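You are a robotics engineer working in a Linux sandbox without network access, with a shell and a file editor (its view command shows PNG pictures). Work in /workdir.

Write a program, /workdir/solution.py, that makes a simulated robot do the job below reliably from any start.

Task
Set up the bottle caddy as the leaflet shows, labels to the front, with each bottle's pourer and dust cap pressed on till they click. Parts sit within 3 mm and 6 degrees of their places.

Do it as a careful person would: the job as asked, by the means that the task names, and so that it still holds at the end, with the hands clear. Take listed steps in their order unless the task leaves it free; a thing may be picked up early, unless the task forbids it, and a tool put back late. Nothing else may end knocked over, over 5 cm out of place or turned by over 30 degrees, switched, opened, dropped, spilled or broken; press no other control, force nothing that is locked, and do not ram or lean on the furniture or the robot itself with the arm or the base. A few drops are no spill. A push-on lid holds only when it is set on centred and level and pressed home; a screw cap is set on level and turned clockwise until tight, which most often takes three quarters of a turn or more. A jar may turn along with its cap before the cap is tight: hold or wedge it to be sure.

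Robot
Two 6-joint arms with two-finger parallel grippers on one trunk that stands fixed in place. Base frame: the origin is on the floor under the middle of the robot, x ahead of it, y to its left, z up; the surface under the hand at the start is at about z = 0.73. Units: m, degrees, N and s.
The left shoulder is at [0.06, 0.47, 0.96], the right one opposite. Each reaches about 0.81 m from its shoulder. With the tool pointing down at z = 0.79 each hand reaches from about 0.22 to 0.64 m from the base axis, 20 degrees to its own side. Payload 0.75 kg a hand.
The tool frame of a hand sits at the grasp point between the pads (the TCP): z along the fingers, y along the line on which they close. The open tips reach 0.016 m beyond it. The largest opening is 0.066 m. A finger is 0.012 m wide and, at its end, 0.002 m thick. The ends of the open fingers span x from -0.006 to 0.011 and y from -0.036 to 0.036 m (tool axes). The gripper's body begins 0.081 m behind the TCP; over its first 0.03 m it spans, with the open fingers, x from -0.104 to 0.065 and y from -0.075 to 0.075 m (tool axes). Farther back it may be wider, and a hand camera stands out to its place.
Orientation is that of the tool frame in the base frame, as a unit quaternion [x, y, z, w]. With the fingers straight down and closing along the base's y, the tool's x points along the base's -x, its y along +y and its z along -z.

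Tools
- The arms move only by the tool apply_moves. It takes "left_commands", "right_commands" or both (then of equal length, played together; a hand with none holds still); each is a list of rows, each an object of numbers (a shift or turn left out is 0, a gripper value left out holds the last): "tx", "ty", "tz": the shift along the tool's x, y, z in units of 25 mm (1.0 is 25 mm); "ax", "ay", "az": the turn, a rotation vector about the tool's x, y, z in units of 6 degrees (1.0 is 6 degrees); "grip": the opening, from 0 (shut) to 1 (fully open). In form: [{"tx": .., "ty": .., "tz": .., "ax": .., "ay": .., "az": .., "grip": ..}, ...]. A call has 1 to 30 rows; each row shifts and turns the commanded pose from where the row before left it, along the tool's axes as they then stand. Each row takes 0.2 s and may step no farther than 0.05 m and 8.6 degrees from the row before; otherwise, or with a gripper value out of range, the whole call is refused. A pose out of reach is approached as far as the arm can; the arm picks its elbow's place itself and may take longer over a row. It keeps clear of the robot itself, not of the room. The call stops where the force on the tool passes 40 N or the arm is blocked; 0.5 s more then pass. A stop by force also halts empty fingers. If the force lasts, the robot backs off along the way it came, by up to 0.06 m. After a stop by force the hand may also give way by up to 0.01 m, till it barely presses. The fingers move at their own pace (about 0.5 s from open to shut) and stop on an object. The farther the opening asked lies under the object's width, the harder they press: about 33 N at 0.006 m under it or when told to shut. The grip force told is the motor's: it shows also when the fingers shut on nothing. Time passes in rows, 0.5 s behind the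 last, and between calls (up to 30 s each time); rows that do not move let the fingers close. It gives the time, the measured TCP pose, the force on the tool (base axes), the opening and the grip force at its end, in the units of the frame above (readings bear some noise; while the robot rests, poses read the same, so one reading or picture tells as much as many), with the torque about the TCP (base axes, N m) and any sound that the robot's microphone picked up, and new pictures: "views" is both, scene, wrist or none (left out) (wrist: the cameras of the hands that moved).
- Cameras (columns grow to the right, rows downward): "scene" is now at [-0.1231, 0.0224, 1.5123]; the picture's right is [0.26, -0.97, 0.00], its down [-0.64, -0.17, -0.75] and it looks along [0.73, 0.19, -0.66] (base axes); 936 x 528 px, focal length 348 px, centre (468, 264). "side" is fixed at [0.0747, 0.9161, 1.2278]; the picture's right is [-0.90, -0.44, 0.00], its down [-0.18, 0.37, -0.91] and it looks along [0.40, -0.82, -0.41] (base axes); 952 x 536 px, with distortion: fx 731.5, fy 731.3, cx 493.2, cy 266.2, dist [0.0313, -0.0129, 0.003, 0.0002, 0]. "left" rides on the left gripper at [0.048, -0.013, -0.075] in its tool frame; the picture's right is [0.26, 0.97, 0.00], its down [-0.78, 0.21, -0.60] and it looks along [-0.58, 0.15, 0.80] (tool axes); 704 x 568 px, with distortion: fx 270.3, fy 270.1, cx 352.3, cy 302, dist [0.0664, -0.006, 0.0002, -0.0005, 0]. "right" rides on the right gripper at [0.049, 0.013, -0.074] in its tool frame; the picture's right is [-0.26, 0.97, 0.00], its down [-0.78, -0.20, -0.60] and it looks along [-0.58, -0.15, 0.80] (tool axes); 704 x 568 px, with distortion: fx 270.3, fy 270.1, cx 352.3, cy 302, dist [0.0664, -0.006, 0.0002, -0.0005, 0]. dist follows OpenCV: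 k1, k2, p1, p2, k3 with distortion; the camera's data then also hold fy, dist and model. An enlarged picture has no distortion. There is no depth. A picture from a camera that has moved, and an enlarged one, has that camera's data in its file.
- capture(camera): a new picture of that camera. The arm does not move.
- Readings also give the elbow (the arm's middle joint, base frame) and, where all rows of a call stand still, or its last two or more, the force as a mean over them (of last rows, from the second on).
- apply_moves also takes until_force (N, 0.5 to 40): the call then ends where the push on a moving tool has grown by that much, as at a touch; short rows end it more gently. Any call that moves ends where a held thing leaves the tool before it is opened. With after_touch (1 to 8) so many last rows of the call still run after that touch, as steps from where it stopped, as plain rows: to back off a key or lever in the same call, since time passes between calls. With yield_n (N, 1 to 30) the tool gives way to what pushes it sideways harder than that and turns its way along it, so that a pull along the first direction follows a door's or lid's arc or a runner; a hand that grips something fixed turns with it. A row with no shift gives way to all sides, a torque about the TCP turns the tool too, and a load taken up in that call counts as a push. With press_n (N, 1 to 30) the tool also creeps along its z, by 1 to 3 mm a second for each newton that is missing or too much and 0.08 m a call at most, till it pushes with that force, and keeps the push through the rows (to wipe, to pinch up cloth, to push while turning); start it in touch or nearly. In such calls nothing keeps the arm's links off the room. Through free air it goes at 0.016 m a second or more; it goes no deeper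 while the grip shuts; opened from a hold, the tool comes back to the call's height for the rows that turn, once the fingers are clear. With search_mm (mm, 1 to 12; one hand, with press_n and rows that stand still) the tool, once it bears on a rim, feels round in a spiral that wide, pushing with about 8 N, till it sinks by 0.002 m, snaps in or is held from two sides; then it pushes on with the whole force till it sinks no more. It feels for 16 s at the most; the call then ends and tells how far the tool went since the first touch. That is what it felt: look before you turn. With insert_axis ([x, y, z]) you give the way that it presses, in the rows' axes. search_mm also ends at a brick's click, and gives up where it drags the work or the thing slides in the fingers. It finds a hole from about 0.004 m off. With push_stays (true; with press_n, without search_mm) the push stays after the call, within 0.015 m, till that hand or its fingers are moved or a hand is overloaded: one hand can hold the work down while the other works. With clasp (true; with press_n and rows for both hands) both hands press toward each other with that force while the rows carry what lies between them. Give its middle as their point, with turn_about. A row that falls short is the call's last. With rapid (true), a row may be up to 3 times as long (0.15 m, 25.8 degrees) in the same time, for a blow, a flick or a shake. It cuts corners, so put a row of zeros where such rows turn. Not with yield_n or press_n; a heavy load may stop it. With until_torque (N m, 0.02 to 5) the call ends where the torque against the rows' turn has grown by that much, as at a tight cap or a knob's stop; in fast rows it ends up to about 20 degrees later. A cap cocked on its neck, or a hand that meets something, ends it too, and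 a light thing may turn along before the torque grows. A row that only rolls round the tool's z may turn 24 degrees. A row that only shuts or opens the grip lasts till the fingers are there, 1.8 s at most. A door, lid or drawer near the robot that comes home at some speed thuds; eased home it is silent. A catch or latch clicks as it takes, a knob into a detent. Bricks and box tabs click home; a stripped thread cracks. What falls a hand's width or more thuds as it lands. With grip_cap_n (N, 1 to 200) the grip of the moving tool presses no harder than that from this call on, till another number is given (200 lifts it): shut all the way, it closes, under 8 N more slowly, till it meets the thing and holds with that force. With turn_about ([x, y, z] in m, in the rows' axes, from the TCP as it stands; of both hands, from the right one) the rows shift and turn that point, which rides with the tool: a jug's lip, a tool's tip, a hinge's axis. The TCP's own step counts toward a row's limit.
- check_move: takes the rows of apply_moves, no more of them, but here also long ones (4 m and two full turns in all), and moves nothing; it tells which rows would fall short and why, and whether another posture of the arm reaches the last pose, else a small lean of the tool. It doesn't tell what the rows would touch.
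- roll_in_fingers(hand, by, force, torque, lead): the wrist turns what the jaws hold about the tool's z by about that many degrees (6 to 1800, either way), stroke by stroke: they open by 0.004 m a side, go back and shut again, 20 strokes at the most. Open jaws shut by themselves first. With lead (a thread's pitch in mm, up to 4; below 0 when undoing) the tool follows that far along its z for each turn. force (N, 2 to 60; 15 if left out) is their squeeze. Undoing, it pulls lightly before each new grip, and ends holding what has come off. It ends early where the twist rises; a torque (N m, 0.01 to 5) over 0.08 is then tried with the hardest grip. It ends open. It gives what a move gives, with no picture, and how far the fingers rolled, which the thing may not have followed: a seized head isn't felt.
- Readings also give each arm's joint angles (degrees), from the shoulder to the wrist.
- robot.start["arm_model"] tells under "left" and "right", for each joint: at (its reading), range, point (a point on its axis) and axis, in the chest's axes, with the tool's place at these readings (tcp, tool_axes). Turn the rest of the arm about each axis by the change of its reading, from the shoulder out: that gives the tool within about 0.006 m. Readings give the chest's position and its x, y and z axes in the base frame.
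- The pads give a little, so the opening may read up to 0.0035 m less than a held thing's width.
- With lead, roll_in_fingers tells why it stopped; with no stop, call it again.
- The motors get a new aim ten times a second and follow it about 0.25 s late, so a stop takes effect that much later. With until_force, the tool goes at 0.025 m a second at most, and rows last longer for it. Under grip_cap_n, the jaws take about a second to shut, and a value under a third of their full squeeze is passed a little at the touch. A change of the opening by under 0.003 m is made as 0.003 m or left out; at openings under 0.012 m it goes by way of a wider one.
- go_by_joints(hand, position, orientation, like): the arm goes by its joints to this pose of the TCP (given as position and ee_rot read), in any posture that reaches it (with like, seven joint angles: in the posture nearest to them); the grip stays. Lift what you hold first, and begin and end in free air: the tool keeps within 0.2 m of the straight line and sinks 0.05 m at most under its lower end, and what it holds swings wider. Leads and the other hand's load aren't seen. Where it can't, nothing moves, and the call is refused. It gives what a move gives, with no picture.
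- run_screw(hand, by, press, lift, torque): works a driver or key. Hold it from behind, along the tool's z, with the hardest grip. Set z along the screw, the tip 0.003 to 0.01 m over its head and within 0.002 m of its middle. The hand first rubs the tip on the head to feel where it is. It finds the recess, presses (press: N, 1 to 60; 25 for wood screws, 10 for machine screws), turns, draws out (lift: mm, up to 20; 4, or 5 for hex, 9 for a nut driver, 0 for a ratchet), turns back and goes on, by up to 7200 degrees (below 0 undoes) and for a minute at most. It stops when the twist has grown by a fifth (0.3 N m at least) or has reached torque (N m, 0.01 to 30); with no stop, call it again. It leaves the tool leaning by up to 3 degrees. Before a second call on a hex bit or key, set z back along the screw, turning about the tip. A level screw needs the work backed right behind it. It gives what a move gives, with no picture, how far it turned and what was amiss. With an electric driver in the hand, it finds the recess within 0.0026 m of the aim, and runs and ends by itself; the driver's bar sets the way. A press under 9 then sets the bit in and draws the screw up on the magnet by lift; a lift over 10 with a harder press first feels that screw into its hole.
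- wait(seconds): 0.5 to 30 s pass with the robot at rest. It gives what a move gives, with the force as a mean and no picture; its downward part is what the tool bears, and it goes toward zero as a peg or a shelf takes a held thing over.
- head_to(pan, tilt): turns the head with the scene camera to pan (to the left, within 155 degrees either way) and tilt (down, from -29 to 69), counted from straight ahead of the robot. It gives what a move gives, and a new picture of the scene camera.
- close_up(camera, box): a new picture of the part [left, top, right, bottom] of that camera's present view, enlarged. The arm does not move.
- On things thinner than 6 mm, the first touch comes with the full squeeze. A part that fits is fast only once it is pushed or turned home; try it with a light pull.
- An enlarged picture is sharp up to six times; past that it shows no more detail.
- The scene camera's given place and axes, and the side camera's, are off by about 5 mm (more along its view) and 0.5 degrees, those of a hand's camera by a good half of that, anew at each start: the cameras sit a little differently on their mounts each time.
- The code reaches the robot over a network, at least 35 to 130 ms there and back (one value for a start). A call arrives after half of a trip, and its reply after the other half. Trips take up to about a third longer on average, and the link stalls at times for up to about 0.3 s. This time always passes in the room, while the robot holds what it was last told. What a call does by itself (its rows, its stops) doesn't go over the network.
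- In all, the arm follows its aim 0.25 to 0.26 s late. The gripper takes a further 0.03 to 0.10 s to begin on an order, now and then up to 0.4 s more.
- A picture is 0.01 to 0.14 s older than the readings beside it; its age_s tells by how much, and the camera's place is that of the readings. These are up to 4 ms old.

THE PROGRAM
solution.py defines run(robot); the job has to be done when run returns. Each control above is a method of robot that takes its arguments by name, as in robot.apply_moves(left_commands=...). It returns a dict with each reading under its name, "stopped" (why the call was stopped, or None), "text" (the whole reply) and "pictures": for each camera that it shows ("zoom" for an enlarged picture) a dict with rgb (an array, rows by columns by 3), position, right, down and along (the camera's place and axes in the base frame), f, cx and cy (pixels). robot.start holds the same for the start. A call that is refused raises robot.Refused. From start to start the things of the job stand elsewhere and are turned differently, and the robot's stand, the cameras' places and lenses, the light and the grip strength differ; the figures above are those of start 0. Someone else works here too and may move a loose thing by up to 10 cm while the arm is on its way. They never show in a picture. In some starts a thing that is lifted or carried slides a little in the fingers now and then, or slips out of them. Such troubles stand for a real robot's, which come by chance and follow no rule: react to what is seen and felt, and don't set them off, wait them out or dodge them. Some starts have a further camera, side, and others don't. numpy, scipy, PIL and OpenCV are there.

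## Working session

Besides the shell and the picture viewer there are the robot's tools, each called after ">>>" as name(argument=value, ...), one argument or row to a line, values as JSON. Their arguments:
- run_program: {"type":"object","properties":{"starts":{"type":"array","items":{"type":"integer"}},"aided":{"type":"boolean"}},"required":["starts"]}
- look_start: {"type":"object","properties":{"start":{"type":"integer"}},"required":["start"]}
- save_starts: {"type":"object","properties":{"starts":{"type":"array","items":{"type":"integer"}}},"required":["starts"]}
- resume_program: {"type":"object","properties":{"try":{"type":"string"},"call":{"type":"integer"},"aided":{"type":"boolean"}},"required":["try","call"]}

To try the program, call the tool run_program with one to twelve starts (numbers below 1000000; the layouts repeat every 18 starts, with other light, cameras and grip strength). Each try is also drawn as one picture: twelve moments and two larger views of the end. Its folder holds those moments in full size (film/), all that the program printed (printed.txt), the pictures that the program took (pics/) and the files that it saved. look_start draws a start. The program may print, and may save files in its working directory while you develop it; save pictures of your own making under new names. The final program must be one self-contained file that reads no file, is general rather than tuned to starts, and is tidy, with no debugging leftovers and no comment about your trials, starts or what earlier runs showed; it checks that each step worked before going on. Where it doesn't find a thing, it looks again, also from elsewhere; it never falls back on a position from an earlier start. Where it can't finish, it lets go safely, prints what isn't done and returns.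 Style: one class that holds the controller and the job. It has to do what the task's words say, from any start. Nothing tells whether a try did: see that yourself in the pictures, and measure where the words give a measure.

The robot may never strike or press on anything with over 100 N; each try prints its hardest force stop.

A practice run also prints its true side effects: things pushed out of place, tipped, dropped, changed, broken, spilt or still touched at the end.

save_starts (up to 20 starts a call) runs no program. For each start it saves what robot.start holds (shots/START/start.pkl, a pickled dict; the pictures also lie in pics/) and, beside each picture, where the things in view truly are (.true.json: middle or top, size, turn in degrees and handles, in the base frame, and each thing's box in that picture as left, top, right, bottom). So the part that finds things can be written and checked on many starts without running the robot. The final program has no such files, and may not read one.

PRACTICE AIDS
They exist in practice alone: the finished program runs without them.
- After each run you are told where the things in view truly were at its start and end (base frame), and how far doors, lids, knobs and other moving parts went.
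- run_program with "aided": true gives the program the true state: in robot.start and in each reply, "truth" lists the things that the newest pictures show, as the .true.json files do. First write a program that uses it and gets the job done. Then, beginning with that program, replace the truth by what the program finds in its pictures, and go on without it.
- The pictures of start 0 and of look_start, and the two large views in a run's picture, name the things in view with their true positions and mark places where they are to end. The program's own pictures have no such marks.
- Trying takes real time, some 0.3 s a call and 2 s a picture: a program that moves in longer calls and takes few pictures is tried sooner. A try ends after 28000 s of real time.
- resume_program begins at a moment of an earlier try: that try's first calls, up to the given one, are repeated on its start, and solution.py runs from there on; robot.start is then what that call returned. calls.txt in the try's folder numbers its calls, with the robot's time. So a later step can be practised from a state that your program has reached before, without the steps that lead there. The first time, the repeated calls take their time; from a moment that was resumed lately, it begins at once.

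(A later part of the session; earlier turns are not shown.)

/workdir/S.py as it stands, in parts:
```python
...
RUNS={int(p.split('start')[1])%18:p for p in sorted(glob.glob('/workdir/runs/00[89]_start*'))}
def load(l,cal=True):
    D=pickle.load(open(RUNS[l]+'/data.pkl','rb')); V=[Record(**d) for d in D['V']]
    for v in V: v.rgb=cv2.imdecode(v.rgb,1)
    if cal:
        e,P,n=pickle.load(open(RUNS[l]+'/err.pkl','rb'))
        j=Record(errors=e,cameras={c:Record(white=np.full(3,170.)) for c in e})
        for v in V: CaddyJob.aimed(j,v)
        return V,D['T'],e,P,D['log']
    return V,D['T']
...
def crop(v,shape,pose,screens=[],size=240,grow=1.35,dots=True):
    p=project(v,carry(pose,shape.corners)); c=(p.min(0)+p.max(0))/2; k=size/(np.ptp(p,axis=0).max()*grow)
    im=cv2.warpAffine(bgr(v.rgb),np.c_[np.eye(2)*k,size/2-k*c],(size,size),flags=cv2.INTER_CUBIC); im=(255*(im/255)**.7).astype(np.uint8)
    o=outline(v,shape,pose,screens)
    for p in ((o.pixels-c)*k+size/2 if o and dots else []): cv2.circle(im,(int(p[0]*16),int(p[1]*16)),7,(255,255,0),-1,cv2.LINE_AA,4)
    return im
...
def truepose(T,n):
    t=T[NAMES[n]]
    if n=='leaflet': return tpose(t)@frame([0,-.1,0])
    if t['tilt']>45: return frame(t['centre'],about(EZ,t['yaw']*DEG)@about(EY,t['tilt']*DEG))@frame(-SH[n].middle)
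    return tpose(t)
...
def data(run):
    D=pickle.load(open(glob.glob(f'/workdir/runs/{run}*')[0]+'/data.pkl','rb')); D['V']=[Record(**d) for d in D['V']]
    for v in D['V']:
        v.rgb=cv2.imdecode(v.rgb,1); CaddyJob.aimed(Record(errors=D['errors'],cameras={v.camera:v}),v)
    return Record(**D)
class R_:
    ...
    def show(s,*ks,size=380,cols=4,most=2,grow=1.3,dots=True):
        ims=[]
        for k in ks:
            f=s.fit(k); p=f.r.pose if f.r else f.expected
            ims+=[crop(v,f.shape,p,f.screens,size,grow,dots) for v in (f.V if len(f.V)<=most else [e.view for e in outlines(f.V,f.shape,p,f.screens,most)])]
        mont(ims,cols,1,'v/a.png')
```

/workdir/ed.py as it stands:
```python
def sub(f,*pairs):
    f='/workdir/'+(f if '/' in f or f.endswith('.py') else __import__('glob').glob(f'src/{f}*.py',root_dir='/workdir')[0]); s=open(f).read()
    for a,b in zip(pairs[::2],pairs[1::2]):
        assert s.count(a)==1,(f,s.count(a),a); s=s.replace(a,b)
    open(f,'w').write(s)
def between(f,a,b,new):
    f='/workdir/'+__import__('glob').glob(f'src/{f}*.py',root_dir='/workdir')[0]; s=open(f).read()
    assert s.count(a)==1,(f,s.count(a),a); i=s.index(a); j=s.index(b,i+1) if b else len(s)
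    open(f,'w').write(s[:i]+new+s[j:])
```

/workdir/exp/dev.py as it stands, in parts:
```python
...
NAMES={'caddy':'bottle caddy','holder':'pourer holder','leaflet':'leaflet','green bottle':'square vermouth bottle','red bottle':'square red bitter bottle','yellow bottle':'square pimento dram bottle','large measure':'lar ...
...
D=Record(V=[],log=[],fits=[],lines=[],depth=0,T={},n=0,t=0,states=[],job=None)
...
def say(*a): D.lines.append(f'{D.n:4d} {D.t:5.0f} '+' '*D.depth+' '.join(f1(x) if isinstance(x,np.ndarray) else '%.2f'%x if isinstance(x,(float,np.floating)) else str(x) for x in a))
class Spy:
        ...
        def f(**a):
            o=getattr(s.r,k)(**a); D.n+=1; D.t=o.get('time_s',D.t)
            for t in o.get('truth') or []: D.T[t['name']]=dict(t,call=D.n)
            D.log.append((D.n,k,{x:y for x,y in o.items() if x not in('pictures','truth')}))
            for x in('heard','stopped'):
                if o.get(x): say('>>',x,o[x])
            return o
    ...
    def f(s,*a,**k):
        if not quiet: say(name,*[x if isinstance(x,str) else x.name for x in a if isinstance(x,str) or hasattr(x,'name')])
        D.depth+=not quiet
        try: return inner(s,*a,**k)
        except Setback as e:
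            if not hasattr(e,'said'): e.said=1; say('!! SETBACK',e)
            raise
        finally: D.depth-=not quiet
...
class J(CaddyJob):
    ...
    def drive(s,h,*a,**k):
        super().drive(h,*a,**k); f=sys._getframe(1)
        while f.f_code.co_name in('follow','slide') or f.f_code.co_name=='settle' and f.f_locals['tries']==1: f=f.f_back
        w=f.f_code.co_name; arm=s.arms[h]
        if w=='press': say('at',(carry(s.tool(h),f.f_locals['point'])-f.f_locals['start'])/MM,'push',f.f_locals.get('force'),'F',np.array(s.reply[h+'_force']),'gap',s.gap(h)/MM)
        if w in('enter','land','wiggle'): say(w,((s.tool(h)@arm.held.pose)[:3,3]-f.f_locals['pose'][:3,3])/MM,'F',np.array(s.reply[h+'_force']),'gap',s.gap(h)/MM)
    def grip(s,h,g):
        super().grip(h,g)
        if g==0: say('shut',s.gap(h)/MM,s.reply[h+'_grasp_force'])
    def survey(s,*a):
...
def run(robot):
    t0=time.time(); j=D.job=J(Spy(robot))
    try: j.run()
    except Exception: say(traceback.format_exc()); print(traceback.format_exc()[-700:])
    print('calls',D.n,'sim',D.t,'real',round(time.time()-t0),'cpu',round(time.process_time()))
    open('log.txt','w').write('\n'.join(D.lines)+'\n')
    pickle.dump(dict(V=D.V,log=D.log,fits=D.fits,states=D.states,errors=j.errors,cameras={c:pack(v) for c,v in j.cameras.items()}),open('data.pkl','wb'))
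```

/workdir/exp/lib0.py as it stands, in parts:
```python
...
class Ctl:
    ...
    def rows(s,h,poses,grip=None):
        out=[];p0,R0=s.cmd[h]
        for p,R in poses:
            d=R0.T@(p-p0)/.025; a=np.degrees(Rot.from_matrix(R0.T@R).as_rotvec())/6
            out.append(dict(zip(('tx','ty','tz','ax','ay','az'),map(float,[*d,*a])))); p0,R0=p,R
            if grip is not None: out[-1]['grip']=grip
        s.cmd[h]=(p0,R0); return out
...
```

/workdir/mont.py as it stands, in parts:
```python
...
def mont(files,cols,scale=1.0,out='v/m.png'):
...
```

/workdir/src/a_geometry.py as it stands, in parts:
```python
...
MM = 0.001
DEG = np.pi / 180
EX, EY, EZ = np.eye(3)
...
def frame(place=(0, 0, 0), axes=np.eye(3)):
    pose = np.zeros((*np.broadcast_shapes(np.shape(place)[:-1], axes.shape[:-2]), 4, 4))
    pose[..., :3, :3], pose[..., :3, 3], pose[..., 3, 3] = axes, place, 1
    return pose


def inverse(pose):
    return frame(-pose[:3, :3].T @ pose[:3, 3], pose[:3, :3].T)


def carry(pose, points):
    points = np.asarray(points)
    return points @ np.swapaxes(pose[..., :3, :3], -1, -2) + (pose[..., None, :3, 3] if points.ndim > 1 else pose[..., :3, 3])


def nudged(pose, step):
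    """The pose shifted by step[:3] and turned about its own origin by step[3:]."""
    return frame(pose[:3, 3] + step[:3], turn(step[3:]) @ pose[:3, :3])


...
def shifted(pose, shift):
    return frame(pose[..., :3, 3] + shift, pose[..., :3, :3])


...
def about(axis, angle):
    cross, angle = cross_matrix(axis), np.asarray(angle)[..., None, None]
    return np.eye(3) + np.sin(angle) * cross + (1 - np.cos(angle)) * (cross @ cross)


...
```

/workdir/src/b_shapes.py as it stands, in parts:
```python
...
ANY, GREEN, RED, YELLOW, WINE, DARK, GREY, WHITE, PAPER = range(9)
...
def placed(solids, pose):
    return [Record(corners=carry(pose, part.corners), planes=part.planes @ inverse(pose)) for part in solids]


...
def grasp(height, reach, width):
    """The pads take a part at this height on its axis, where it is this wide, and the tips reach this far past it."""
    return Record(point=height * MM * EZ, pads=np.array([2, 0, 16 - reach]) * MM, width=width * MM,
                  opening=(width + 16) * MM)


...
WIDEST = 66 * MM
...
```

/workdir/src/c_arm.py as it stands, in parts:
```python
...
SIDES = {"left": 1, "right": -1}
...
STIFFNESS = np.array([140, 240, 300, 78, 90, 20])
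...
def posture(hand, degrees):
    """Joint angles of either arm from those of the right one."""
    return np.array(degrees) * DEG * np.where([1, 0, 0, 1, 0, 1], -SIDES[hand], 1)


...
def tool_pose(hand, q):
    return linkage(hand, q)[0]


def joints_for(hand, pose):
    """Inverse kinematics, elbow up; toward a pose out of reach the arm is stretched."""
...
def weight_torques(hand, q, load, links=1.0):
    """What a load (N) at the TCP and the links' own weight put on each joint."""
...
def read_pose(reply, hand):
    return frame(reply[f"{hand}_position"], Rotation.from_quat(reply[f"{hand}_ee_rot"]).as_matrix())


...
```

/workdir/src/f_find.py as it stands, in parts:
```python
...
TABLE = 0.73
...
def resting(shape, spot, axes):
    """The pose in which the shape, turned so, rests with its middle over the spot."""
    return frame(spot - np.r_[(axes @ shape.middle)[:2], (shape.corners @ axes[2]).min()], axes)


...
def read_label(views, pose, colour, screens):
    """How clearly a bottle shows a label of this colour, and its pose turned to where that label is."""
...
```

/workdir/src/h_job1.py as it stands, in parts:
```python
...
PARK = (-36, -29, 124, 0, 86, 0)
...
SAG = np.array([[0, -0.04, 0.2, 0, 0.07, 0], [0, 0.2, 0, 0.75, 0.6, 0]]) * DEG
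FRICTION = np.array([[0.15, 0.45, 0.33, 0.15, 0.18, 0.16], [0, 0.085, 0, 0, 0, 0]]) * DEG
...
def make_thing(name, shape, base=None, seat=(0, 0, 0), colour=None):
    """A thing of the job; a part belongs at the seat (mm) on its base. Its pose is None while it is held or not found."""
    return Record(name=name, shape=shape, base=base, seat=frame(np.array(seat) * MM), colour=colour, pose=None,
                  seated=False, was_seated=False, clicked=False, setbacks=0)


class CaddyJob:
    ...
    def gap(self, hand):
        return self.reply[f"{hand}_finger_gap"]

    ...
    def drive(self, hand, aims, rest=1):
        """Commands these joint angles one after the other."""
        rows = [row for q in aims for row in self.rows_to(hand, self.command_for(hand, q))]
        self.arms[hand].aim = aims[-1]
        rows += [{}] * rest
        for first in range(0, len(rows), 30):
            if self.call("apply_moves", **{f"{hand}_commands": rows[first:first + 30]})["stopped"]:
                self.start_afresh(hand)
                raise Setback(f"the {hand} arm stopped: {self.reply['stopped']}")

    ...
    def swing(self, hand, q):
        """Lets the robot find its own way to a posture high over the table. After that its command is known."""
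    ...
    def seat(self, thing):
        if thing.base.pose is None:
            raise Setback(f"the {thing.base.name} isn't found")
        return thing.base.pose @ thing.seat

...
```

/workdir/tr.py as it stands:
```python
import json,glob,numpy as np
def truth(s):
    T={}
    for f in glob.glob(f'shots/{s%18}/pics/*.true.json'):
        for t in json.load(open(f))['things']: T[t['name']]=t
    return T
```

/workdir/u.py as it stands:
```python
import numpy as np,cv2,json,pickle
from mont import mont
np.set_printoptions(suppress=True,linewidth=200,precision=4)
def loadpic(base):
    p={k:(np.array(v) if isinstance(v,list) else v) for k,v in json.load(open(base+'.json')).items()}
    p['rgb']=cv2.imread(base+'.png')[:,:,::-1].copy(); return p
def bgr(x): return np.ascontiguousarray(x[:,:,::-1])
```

```bash
cd /workdir && ./py - <<'E'
from ed import *
sub('exp/dev.py',"f.f_code.co_name=='settle' and f.f_locals['tries']==1","f.f_code.co_name=='settle' and f.f_locals.get('tries',1)==1")
E
cat > exp/mock.py <<'E'
# kinematic mock: no pictures; fit/find answer from a toy world. usage: mock.py layouts seed faultrate
from S import *
import sys,os,time
import S
W=Record()
def fit(views,shape,expected,doubt,screens):
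    t=next(t for t in W.j.things if t.shape is shape); p=W.pose(t.name); d=np.linalg.norm(carry(p,shape.middle)-carry(expected,shape.middle))
    ok=d<14*MM and p[:3,2]@expected[:3,2]>.8
    if ok and not shape.turns: p=frame(p[:3,3],Rotation.align_vectors([p[:3,2]],[expected[:3,2]])[0].as_matrix()@expected[:3,:3])
    return Record(pose=p if ok else expected,doubt=doubt,sight=1,match=.8 if ok else .2,tint=.9,merit=1.7 if ok else .4)
S.fit=fit
exec(compile(open('exp/dev.py').read(),'exp/dev.py','exec'),vars(S))
class Mock:
    class Refused(Exception): pass
    def __init__(s,l,seed,rate):
        s.start=pickle.load(open('/workdir/shots/0/start.pkl','rb')); s.rng=np.random.default_rng([l,seed]); s.rate=rate; s.t=0
        T=pickle.load(open(RUNS[l]+'/data.pkl','rb'))['T']; s.P={n:(None,truepose(T,n)) for n in NAMES}; s.snapped=set()
        s.cmd={h:read_pose(s.start,h) for h in SIDES}; s.at=dict(s.cmd); s.gap={h:WIDEST for h in SIDES}; s.width={}; W.pose=s.pose; s.events=[]
    def pose(s,n):
        if n in SIDES: return s.at[n]
        b,p=s.P[n]; return p if b is None else s.pose(b)@p
    def held(s,h): return next((t for t in W.j.things if s.P[t.name][0]==h),None)
    def fault(s,k,name):
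        if s.rng.random()<s.rate*k: s.events.append(name); S.say('** FAULT',name); return True
    def put(s,t,near,fallen):
        ob=[o for u in W.j.things if u is not t and s.P[u.name][0] is None for o in placed(u.shape.solids,s.pose(u.name))]
        for i in range(300):
            a=about(EZ,s.rng.uniform(0,7))@about(EY,np.pi/2) if fallen else about(EZ,s.rng.uniform(-.3,.3))@s.pose(t.name)[:3,:3]
            p=resting(t.shape,np.r_[near[:2]+s.rng.uniform(-1,1,2)*(.06+i*3e-4),TABLE],a); c=carry(p,np.vstack([t.shape.corners*k+t.shape.middle*(1-k) for k in np.linspace(0,1,9)]))
            if p[0,3]>.25 and min((np.c_[c,np.ones(len(c))]@o.planes.T).max(1).min() for o in ob)>12*MM: s.P[t.name]=(None,p); return
    def out(s,heard='',stopped=None):
        o=dict(time_s=s.t,heard=heard,stopped=stopped)
        for h in SIDES: o.update({h+'_position':s.at[h][:3,3],h+'_ee_rot':Rotation.from_matrix(s.at[h][:3,:3]).as_quat(),h+'_force':[0,0,0.],h+'_finger_gap':s.gap[h],h+'_grasp_force':33. if s.held(h) or s.gap[h]==0 else 0.})
        return o
    def rest(s,h):
        q=joints_for(h,s.cmd[h]); t=s.held(h); s.at[h]=tool_pose(h,q+SAG[0]+SAG[1]*weight_torques(h,q,0)+weight_torques(h,q,2.*bool(t and t.shape.kind=='bottle'),0)/STIFFNESS-W.j.arms[h].trend*(FRICTION[0]+FRICTION[1]*abs(weight_torques(h,q,0))))
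    def go_by_joints(s,hand,position,orientation,like):
        s.cmd[hand]=frame(position,Rotation.from_quat(orientation).as_matrix()); W.j.arms[hand].trend*=0; s.rest(hand); return s.out()
    def wait(s,seconds): return s.out()
    def apply_moves(s,**a):
        (k,rows),=[(k,r) for k,r in a.items() if k.endswith('commands')]; h=k[:-9]; heard=''; assert 1<=len(rows)<=30; s.t+=.2*len(rows)+.6; before=s.at[h]
        for r in rows:
            v=np.array([r.get(x,0) for x in('tx','ty','tz','ax','ay','az')])*np.repeat([25*MM,6*DEG],3); assert np.linalg.norm(v[:3])<=.05 and np.linalg.norm(v[3:])<=8.6*DEG
            s.cmd[h]=s.cmd[h]@nudged(np.eye(4),v)
        s.rest(h); t=s.held(h); far=np.linalg.norm(s.at[h][:3,3]-before[:3,3])>.1
        if t:
            p=s.pose(t.name); seat=s.pose(t.base.name)@t.seat; over=np.linalg.norm(p[:2,3]-seat[:2,3])<4*MM and p[2,2]>.95
            loose=0 if t.base.name=='caddy' or t.name in s.snapped else 2*MM
            deep=seat[2,3]+loose-p[2,3] if over else TABLE-carry(p,t.shape.corners)[:,2].min()
            if deep>0: s.at[h]=shifted(s.at[h],deep*EZ)
            if over and loose and deep>20*MM and t.name not in s.width: s.snapped.add(t.name); heard='snap'
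        if sys._getframe(3).f_back.f_back.f_code.co_name=='press' and not t:
            u=min((u for u in W.j.things if u.base and u.name not in s.snapped and u.base.name!='caddy'),key=lambda u:np.linalg.norm(s.pose(u.name)[:3,3]-s.at[h][:3,3])); s.snapped.add(u.name); heard='snap'; s.at[h]=before
        if 'grip' in rows[-1]:
            g=rows[-1]['grip']*WIDEST
            if t and g>t.shape.grasp.width:
                p=s.pose(t.name); s.width.pop(t.name,0)
                if over and p[2,3]-seat[2,3]<8*MM: s.P[t.name]=(t.base.name,t.seat)
                else:
                    if carry(p,t.shape.corners)[:,2].min()>TABLE+5*MM: s.events.append('RELEASED-HIGH '+t.name)
                    s.P[t.name]=(None,p)
                t=None
            elif not t:
                t=next((u for u in W.j.things if u.base and g<u.shape.grasp.width and np.linalg.norm(carry(s.pose(u.name),u.shape.grasp.point)-carry(s.at[h],u.shape.grasp.pads))<7*MM),None)
                if t:
                    s.P[t.name]=(h,inverse(s.at[h])@s.pose(t.name))
                    if t.base.name!='caddy' and s.fault(2,'no snap '+t.name): s.width[t.name]=1
            s.gap[h]=t.shape.grasp.width-1.2*MM if t else g
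        elif far and W.j.caddy.pose is not None:
            if t and s.fault(1,'drop '+t.name): s.put(t,s.at[h][:3,3],t.shape.kind!='bottle' or s.rng.random()<.5); s.gap[h]=0; return s.out('thud','the held thing left the tool')
            if t and s.fault(2,'slide '+t.name): c=frame(t.shape.grasp.pads); s.P[t.name]=(h,nudged(c,np.array([0,0,3*MM,0,8*DEG,0]))@inverse(c)@s.P[t.name][1])
            if s.fault(.2,'stop'): s.cmd[h]=shifted(s.cmd[h],3*MM*EZ); return s.out('','force')
            u=min((u for u in W.j.things[1:] if s.P[u.name][0] is None and 'pourer' not in u.name and u.name!='holder'),key=lambda u:np.linalg.norm(s.pose(u.name)[:2,3]-s.at[h][:2,3]))
            if s.fault(.5,'move '+u.name): s.put(u,s.pose(u.name)[:3,3],False)
        return s.out()
class M(S.J):
    def look(s,c,*a): return Record(id=0,camera=c)
    def calibrate(s):
        for h in SIDES: s.swing(h,posture(h,PARK))
        return []
    def find(s,t,views): return W.pose(t.name)
for l in eval(sys.argv[1]):
    S.D.lines=[]; S.D.n=0; t0=time.time(); m=Mock(l,int(sys.argv[2]),float(sys.argv[3])); j=W.j=S.D.job=M(S.Spy(m)); S.print=lambda *a:S.say('PRINT',*a)
    try: j.run()
    except Exception: import traceback; print(traceback.format_exc()[-900:])
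    open(f'/tmp/mock{l}.txt','w').write('\n'.join(S.D.lines)+'\n')
    bad=[t.name for t in j.things if t.base and (m.P[t.name][0]!=t.base.name or t.base.name!='caddy' and t.name not in m.snapped)]
    sb=[x.split('SETBACK')[1] for x in S.D.lines if 'SETBACK' in x]
    print(l,'OK' if not bad else f'BAD {len(bad)}',S.D.n,'calls',len(sb),'setbacks',*([m.events,list(dict.fromkeys(sb))[-3:]] if bad or any('HIGH' in e for e in m.events) else [len(m.events),'faults']),round(time.time()-t0),'s',flush=True)
E
./py exp/mock.py "[4,8]" 0 0; for s in 116 121; do grep "find\|SETB\|pick" runs/014_start$s/log.txt | grep -v "pourer\|cap\|leaflet\|holder" | cut -c1-130 | awk '!/NONE/ || n++%6==0'; done; grep -h "check_hold\|line_up" runs/014_start120/log.txt | cut -c1-160
```

```text
^^^^^^^^^^^^^^^^^^^^^^^^^^^^^^^^^^^^^^^^^^^^^^^
  File "exp/dev.py", line 55, in drive
    super().drive(h,*a,**k); f=sys._getframe(1)
    ~~~~~~~~~~~~~^^^^^^^^^^
  File "/workdir/src/h_job1.py", line 109, in drive
    if self.call("apply_moves", **{f"{hand}_commands": rows[first:first + 30]})["stopped"]:
       ~~~~~~~~~^^^^^^^^^^^^^^^^^^^^^^^^^^^^^^^^^^^^^^^^^^^^^^^^^^^^^^^^^^^^^^^
  File "/workdir/src/h_job1.py", line 62, in call
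    reply = getattr(self.robot, control)(**arguments)
  File "exp/dev.py", line 15, in f
    o=getattr(s.r,k)(**a); D.n+=1; D.t=o.get('time_s',D.t)
  File "/workdir/exp/mock.py", line 53, in apply_moves
    u=min((u for u in W.j.things if u.base and u.name not in s.snapped and u.base.name!='caddy'),key=lambda u:np.linalg.norm(s.pose(u.name)[:3,3]-s.at[h][:3,3])); s.snapped.add(u.name); heard='snap'; s.at[h]=before
ValueError: min() iterable argument is empty

4 BAD 7 140 calls 0 setbacks [] [] 6 s
8 BAD 8 1399 calls 0 setbacks ['RELEASED-HIGH green pourer', 'RELEASED-HIGH green pourer', 'RELEASED-HIGH green pourer', 'RELEASED-HIGH green pourer', 'RELEASED-HIGH green pourer', 'RELEASED-HIGH green pourer', 'RELEASED-HIGH green pourer', 'RELEASED-HIGH green pourer', 'RELEASED-HIGH green pourer', 'RELEASED-HIGH green pourer', 'RELEASED-HIGH green pourer', 'RELEASED-HIGH green pourer', 'RELEASED-HIGH green pourer', 'RELEASED-HIGH green pourer', 'RELEASED-HIGH green pourer', 'RELEASED-HIGH green pourer', 'RELEASED-HIGH green pourer', 'RELEASED-HIGH green pourer', 'RELEASED-HIGH green pourer', 'RELEASED-HIGH green pourer', 'RELEASED-HIGH green pourer', 'RELEASED-HIGH green pourer', 'RELEASED-HIGH green pourer', 'RELEASED-HIGH green pourer', 'RELEASED-HIGH green pourer', 'RELEASED-HIGH green pourer', 'RELEASED-HIGH green pourer', 'RELEASED-HIGH green pourer', 'RELEASED-HIGH green pourer', 'RELEASED-HIGH green pourer', 'RELEASED-HIGH green pourer', 'RELEASED-HIGH green pourer', 'RELEASED-HIGH green pourer', 'RELEASED-HIGH green pourer', 'RELEASED-HIGH green pourer', 'RELEASED-HIGH green pourer', 'RELEASED-HIGH green pourer', 'RELEASED-HIGH green pourer', 'RELEASED-HIGH green pourer', 'RELEASED-HIGH green pourer', 'RELEASED-HIGH green pourer', 'RELEASED-HIGH green pourer', 'RELEASED-HIGH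 green pourer', 'RELEASED-HIGH green pourer', 'RELEASED-HIGH green pourer', 'RELEASED-HIGH green pourer', 'RELEASED-HIGH green pourer', 'RELEASED-HIGH green pourer', 'RELEASED-HIGH green pourer', 'RELEASED-HIGH green pourer', 'RELEASED-HIGH green pourer', 'RELEASED-HIGH green pourer', 'RELEASED-HIGH green pourer', 'RELEASED-HIGH green pourer', 'RELEASED-HIGH green pourer', 'RELEASED-HIGH green pourer', 'RELEASED-HIGH green pourer', 'RELEASED-HIGH green pourer', 'RELEASED-HIGH green pourer', 'RELEASED-HIGH green pourer', 'RELEASED-HIGH green pourer', 'RELEASED-HIGH green pourer', 'RELEASED-HIGH green pourer', 'RELEASED-HIGH green pourer'] [] 29 s
  84   193 find caddy #11-17 [563.5 -31.0 730.0] up 1.00 m 0.65 t 0.99
  92   193 find green bottle #20-72 NONE
  93   193 find red bottle #72-79 [410.8 71.0 730.1] up 1.00 m 0.51 t 0.86
  95   193 find yellow bottle #79-92 [565.5 214.6 729.8] up 1.00 m 0.63 t 0.74
  99   193 find large measure #101-104 [318.5 28.3 729.9] up 1.00 m 0.62 t 0.98
 100   193 find small measure #104-107 [318.0 -119.6 731.4] up 1.00 m 0.63 t 0.96
 152   468 find green bottle #390-431 NONE
 193   606 pick yellow bottle
 197   646  fit#662 pick yellow bottle [-0.6 -0.4 0.1 0.0 0.0 -0.9] m 0.64 t 0.86 s 1.00 true-fit [-2.9 0.9 0.1] yaw -0 tilt 0
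 228   684 find green bottle #679-731 NONE
 228   684 pick yellow bottle
 233   703  fit#731 pick yellow bottle [-0.0 -0.2 0.1 -0.0 0.0 0.3] m 0.66 t 0.83 s 0.99 true-fit [-2.6 0.0 -0.1] yaw 1 tilt 0
  84   193 find caddy #11-17 [524.7 -57.3 730.2] up 1.00 m 0.71 t 0.93
  91   193 find green bottle #20-74 NONE
  92   193 find red bottle #74-81 [386.1 196.3 728.8] up 1.00 m 0.51 t 0.82
  94   193 find yellow bottle #81-94 [502.3 182.5 729.8] up 1.00 m 0.64 t 0.65
  98   193 find large measure #103-106 [414.3 96.9 729.6] up 1.00 m 0.66 t 0.99
  99   193 find small measure #106-109 [613.0 -60.2 730.8] up 1.00 m 0.62 t 0.98
 152   478 find green bottle #380-424 NONE
 194   625 pick small measure
 198   666  fit#657 pick small measure [-0.1 1.6 0.1 0.0 -0.0 -0.0] m 0.22 t 0.03 s 1.00 true-fit [-13.0 66.6 -1.4] yaw 0 tilt 0
 199   666  !! SETBACK the small measure isn't where it was
 214   675 find green bottle #670-743 NONE
 215   675 find small measure #743-746 [602.3 13.7 730.7] up 1.00 m 0.78 t 0.97
 215   675 pick yellow bottle
 219   695  fit#746 pick yellow bottle [0.3 -0.0 -0.1 -0.0 -0.0 -0.9] m 0.66 t 0.74 s 1.00 true-fit [-1.6 -5.5 0.3] yaw -1 tilt 0
 249   730 pick yellow bottle
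 253   747  fit#816 pick yellow bottle [0.0 0.2 -0.4 0.0 -0.0 0.3] m 0.54 t 0.71 s 1.00 true-fit [-2.7 -4.8 0.5] yaw -1 tilt 0
 120   310  fit#166 check_hold green bottle [0.5 0.5 0.0 0.3 -0.3 0.5] m 0.50 t 0.85 s 0.95 true-fit [-1.7 1.8 1.0] yaw -0 tilt 0
 120   310  fit#167 check_hold green bottle [5.1 1.5 1.1 1.1 -3.7 0.3] m 0.60 t 0.83 s 0.93 true-fit [-2.5 1.7 0.0] yaw -0 tilt 0
 148   356  fit#184 check_hold green bottle [-0.3 -0.8 -0.9 -0.4 0.2 5.3] m 0.41 t 0.80 s 0.87 true-fit [-1.7 0.8 0.3] yaw -6 tilt 0
 148   356  fit#185 check_hold green bottle [-2.5 -2.4 -1.0 -0.9 1.1 6.6] m 0.52 t 0.76 s 0.87 true-fit [-0.4 1.7 0.4] yaw -7 tilt 0
 148   356  fit#186 line_up caddy [-0.2 0.0 0.1 0.0 0.0 0.1] m 0.73 t 0.98 s 0.91 true-fit [-1.9 3.1 0.0] yaw 0 tilt 0
 151   359  fit#187 check_hold green bottle [-0.7 -0.9 -0.2 -0.4 0.3 -1.7] m 0.56 t 0.75 s 0.86 true-fit [-0.1 1.8 0.7] yaw -5 tilt 1
 151   359  fit#188 check_hold green bottle [0.1 0.0 2.9 1.0 -0.7 -3.2] m 0.60 t 0.75 s 0.82 true-fit [0.4 2.3 -2.3] yaw -3 tilt 1
 151   359  fit#189 check_hold green bottle [-0.6 -1.4 0.2 -0.6 0.4 -1.7] m 0.53 t 0.76 s 0.91 true-fit [-1.6 0.9 -0.7] yaw 2 tilt 1
 151   359  fit#190 check_hold green bottle [-2.9 -3.2 -1.8 -1.7 1.4 6.7] m 0.50 t 0.75 s 0.84 true-fit [-0.5 1.6 1.3] yaw -7 tilt 1
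 151   359  fit#191 line_up caddy [0.2 0.1 -0.1 0.0 0.0 0.0] m 0.74 t 0.98 s 0.92 true-fit [-2.1 3.0 0.1] yaw 0 tilt 0
```

```bash
cd /workdir && cat > /tmp/a.py <<'E'
from S import *
r=R_('014_start120'); r.show(166,167,184,size=500,cols=2,grow=1.05)
im=cv2.imread('v/a.png'); cv2.imwrite('v/a.png',np.hstack([np.vstack([im[i*500:i*500+500,:500],im[i*500:i*500+500,500:]]) for i in range(3)]))
E
./py /tmp/a.py;  sed -n '14,60p' runs/014_start120/log.txt | grep -v "fit#\|File\|~~" | cut -c1-120 | head -24
```

```text
 100   194 find yellow cap #129-151 [578.9 -273.4 737.2] up 0.00 m 0.79 t 0.99
 103   194 pick green bottle
 109   291  settle 2 [-0.3 -0.4 -1.7] [-0.1 0.4 0.1] tilt 18 q3 55
 114   296  settle 5 [-0.2 0.3 -1.5] [0.4 0.2 0.1] tilt 18 q3 55
 115   298  shut 26.10 33.20
 116   301 set_down left
 121   312  settle 1 [0.7 0.2 -0.2] [0.1 -0.0 -0.2] tilt 14 q3 69
 122   313  settle 1 [0.8 -0.8 -0.3] [-0.1 0.1 0.3] tilt 14 q3 69
 123   315  land [0.6 -1.1 1.4] F [1.7 -5.7 5.0] gap 26.10
 124   316  land [0.8 -0.9 1.3] F [-3.8 5.9 6.7] gap 26.10
 125   317  land [1.5 -1.5 1.2] F [-1.7 -0.1 9.3] gap 26.10
 126   318  land [1.5 -2.2 1.1] F [-2.2 1.0 10.9] gap 26.10
 135   330 pick green bottle
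 140   342  settle 1 [-0.2 1.2 -0.3] [0.2 -0.0 -0.1] tilt 18 q3 71
 142   344  settle 2 [0.3 0.2 -1.5] [-0.1 -0.2 -0.0] tilt 18 q3 72
 143   346  shut 27.50 32.50
 144   349 insert right
 151   359  enter right
 152   361   settle 1 [-0.5 0.6 -1.1] [-0.1 0.1 -0.3] tilt 20 q3 59
 156   366   settle 4 [0.0 0.2 -5.0] [-0.1 0.1 -0.3] tilt 20 q3 61
 157   367 Traceback (most recent call last):
    try: j.run()
    self.work()
    self.advance(thing)
```

View /workdir/v/a.png

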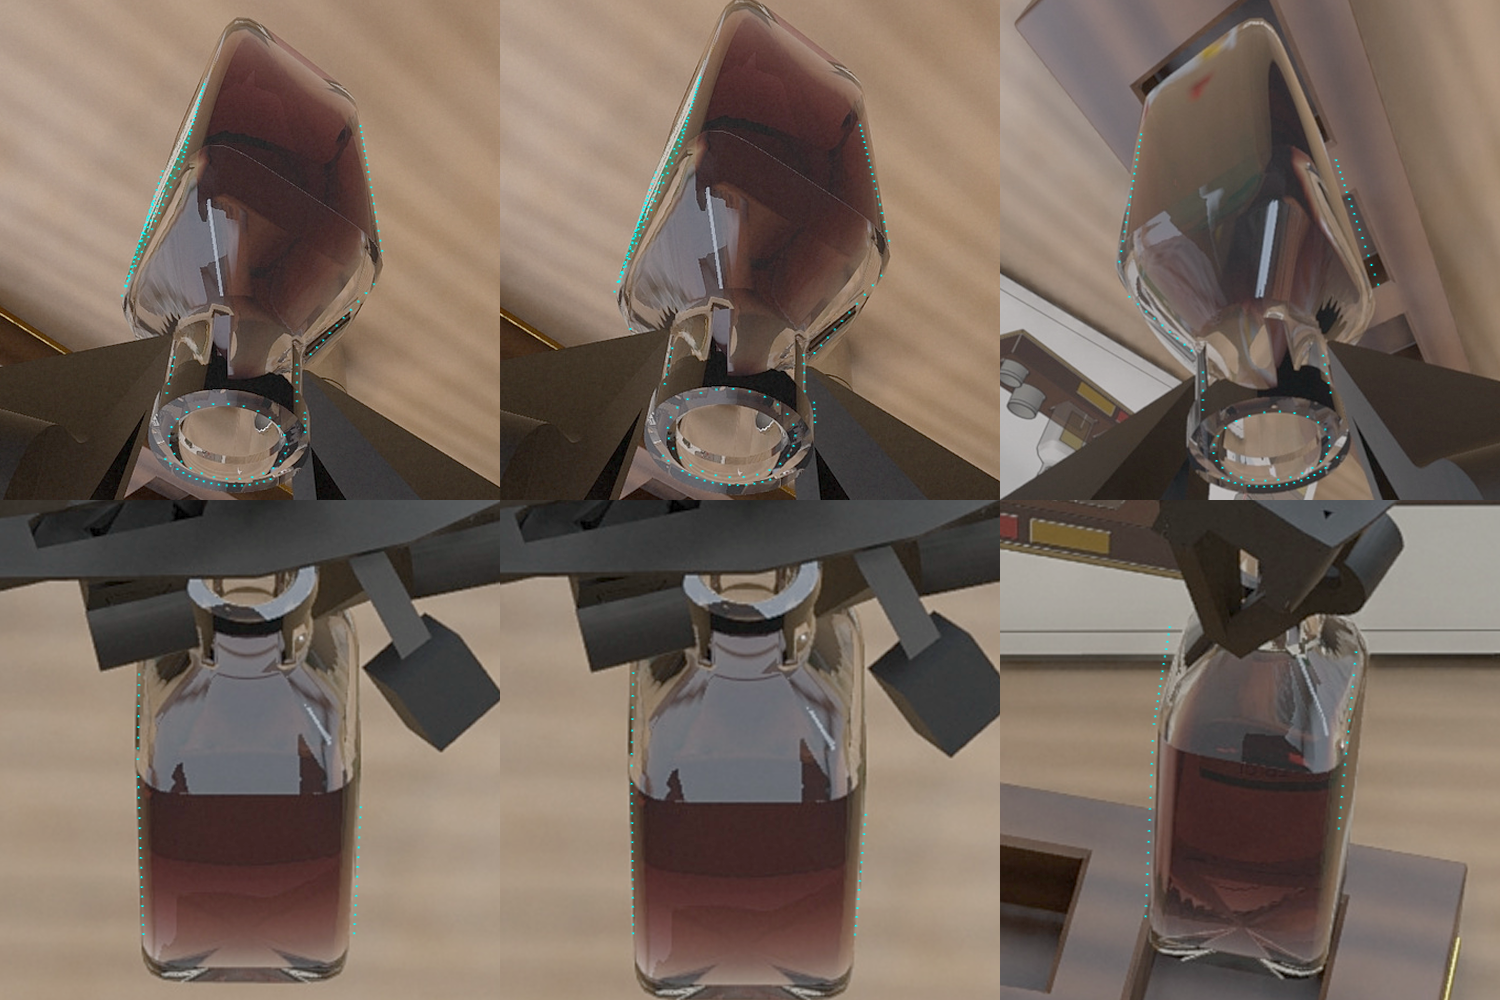

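```bash
cd /workdir && cat > /tmp/a.py <<'E'
from S import *
np.set_printoptions(precision=2)
ims=[]
for s,xy in((121,(.57,.317)),(116,(.662,.247))):
    r=R_(f'014_start{s}'); ks=[k for k,f in enumerate(r.fits[:657]) if f['name']=='plain bottle' and f['r'] and np.linalg.norm(f['r']['pose'][:2,3]-xy)<.012 and f['r']['pose'][2,2]>.9]
    print(s,[(k,round(r.fits[k]['r']['match'],2).item()) for k in ks[:6]+ks[-6:]], sum(f['name']=='green bottle' for f in r.fits))
    k=max(ks[-6:],key=lambda k:r.fits[k]['r']['match']); f=r.fit(k); V=[v for v in f.V if v.camera!='scene' and v.call>90]
    print(len(V),[(v.camera[0],(v.pose[:3,3]-f.r.pose[:3,3]).round(2).tolist()) for v in V[:6]], read_label(f.V,f.r.pose,GREEN,f.screens)[0])
    ims+=[crop(v,f.shape,f.r.pose,f.screens,250,1.3) for v in V[:6]]
mont(ims,6,1,'v/a.png')
E
./py /tmp/a.py
```

```text
121 [(26, 0.52), (27, 0.5), (28, 0.52), (29, 0.52), (30, 0.48), (31, 0.5), (616, 0.57), (617, 0.56), (618, 0.53), (619, 0.61), (620, 0.55), (621, 0.55)] 0
0 [] 2.6228333374342643e-06
116 [(26, 0.48), (27, 0.47), (28, 0.44), (29, 0.52), (30, 0.5), (31, 0.43), (626, 0.62), (627, 0.63), (628, 0.57), (629, 0.63), (630, 0.63), (631, 0.59)] 0
0 [] 0.0Traceback (most recent call last):
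  File "/tmp/a.py", line 10, in <module>
    mont(ims,6,1,'v/a.png')
    ~~~~^^^^^^^^^^^^^^^^^^^
  File "/workdir/mont.py", line 5, in mont
    h=max(i.shape[0] for i in ims);w=max(i.shape[1] for i in ims)
ValueError: max() iterable argument is empty
```

View /workdir/v/a.png

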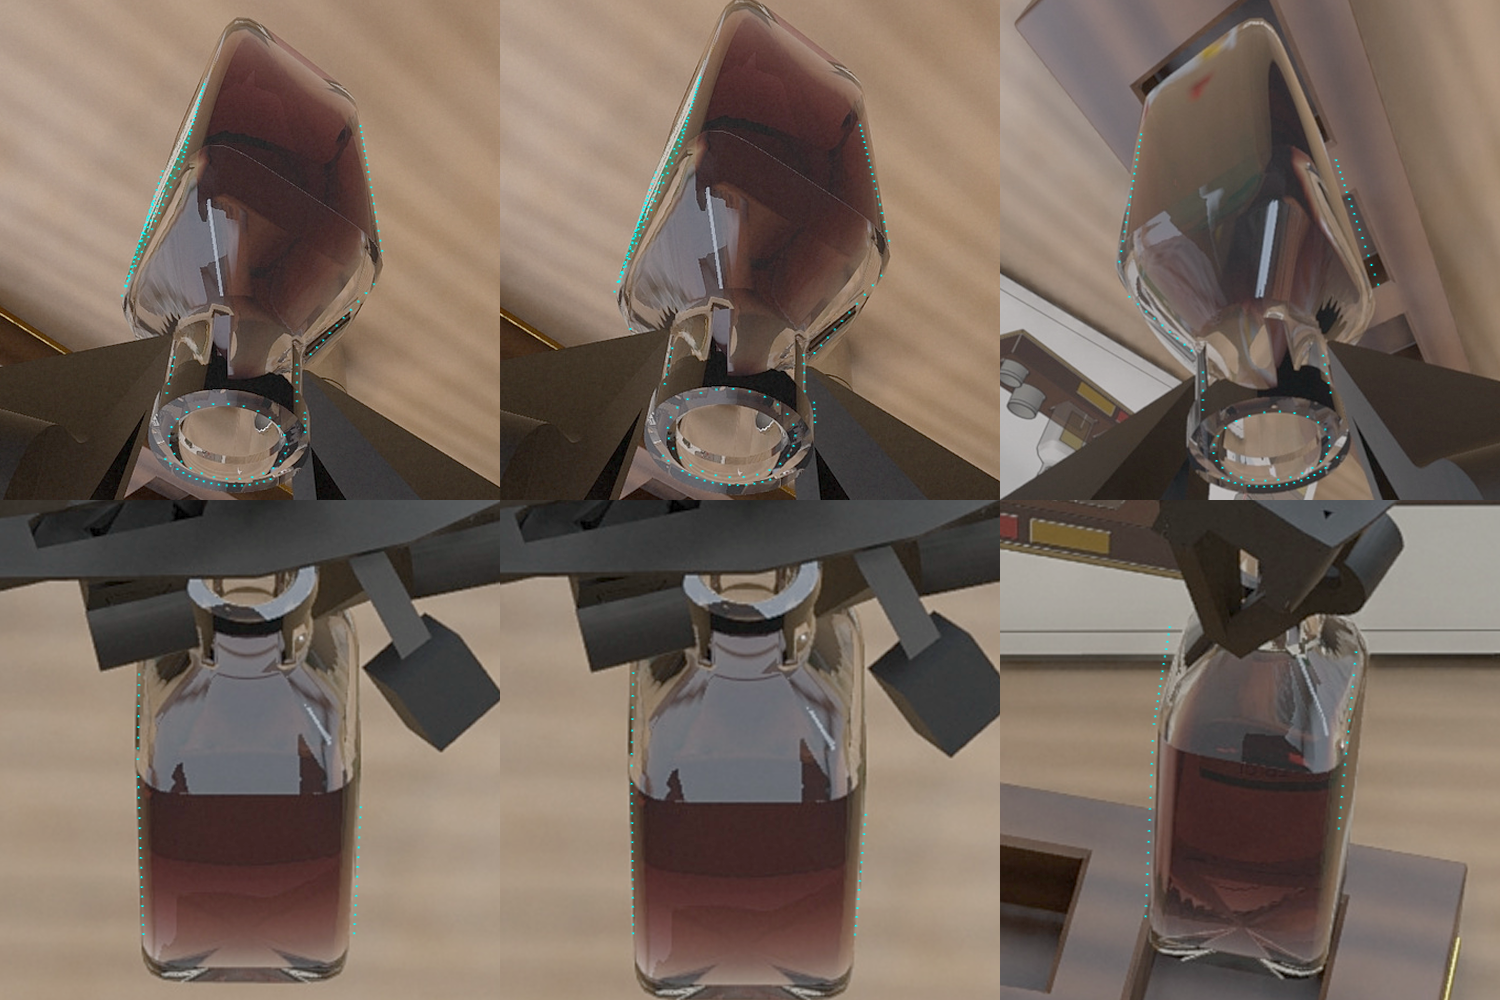

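```bash
cd /workdir && rm v/a.png; cat > /tmp/a.py <<'E'
from S import *
np.set_printoptions(precision=2)
ims=[]
for s,k in((121,619),(116,629)):
    r=R_(f'014_start{s}'); f=r.fit(k); print(len(f.V),f.views[-16:],[(v['camera'][0],v['call']) for v in r.V[37:] if v['camera']!='scene'])
    V=[v for v in f.V[37:] if v.camera!='scene']
    print(len(V),[(v.camera[0],(v.pose[:3,3]-f.r.pose[:3,3]).round(2).tolist()) for v in V[:6]])
E
./py /tmp/a.py
```

```text
4 [100, 101, 102, 105] [('l', 106), ('l', 115), ('l', 124), ('l', 130), ('l', 138), ('l', 147), ('r', 155), ('l', 163), ('r', 171), ('r', 179), ('r', 197), ('r', 199), ('l', 218), ('l', 227), ('l', 236), ('r', 252), ('r', 263)]
0 []
4 [105, 106, 107, 111] [('l', 106), ('l', 115), ('l', 124), ('l', 132), ('l', 141), ('l', 148), ('r', 155), ('l', 162), ('r', 170), ('r', 178), ('l', 196), ('l', 204), ('l', 216), ('r', 232), ('r', 241)]
0 []
```

```bash
cd /workdir && cat > /tmp/a.py <<'E'
from S import *
np.set_printoptions(precision=2)
ims=[]
for s,xy in((121,(.57,.317)),(116,(.662,.247))):
    r=R_(f'014_start{s}'); ks=[k for k,f in enumerate(r.fits[:657]) if len(f['views'])>30 and f['name']=='plain bottle' and f['r'] and np.linalg.norm(f['r']['pose'][:2,3]-xy)<.012 and f['r']['pose'][2,2]>.9]
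    k=max(ks[-6:],key=lambda k:r.fits[k]['r']['match']); f=r.fit(k); V=[v for v in f.V if v.camera!='scene' and v.call>90]
    print(len(V),[(v.camera[0],(v.pose[:3,3]-f.r.pose[:3,3]).round(2).tolist()) for v in V[:6]], read_label(f.V,f.r.pose,GREEN,f.screens)[0])
    ims+=[crop(v,f.shape,f.r.pose,f.screens,250,1.3) for v in V[:6]]
mont(ims,6,1,'v/a.png')
E
./py /tmp/a.py
```

```text
10 [('l', [0.05, -0.0, 0.25]), ('l', [0.0, 0.17, 0.19]), ('l', [-0.17, -0.0, 0.19]), ('l', [-0.07, -0.15, 0.19]), ('l', [0.03, 0.06, 0.31]), ('l', [0.03, -0.24, 0.31])] 0.18846654819953984
10 [('l', [-0.07, 0.05, 0.22]), ('l', [-0.07, 0.14, 0.19]), ('l', [-0.16, 0.0, 0.19]), ('l', [-0.12, -0.09, 0.19]), ('l', [-0.05, 0.09, 0.31]), ('l', [-0.07, -0.17, 0.31])] 0.02197001473504857
```

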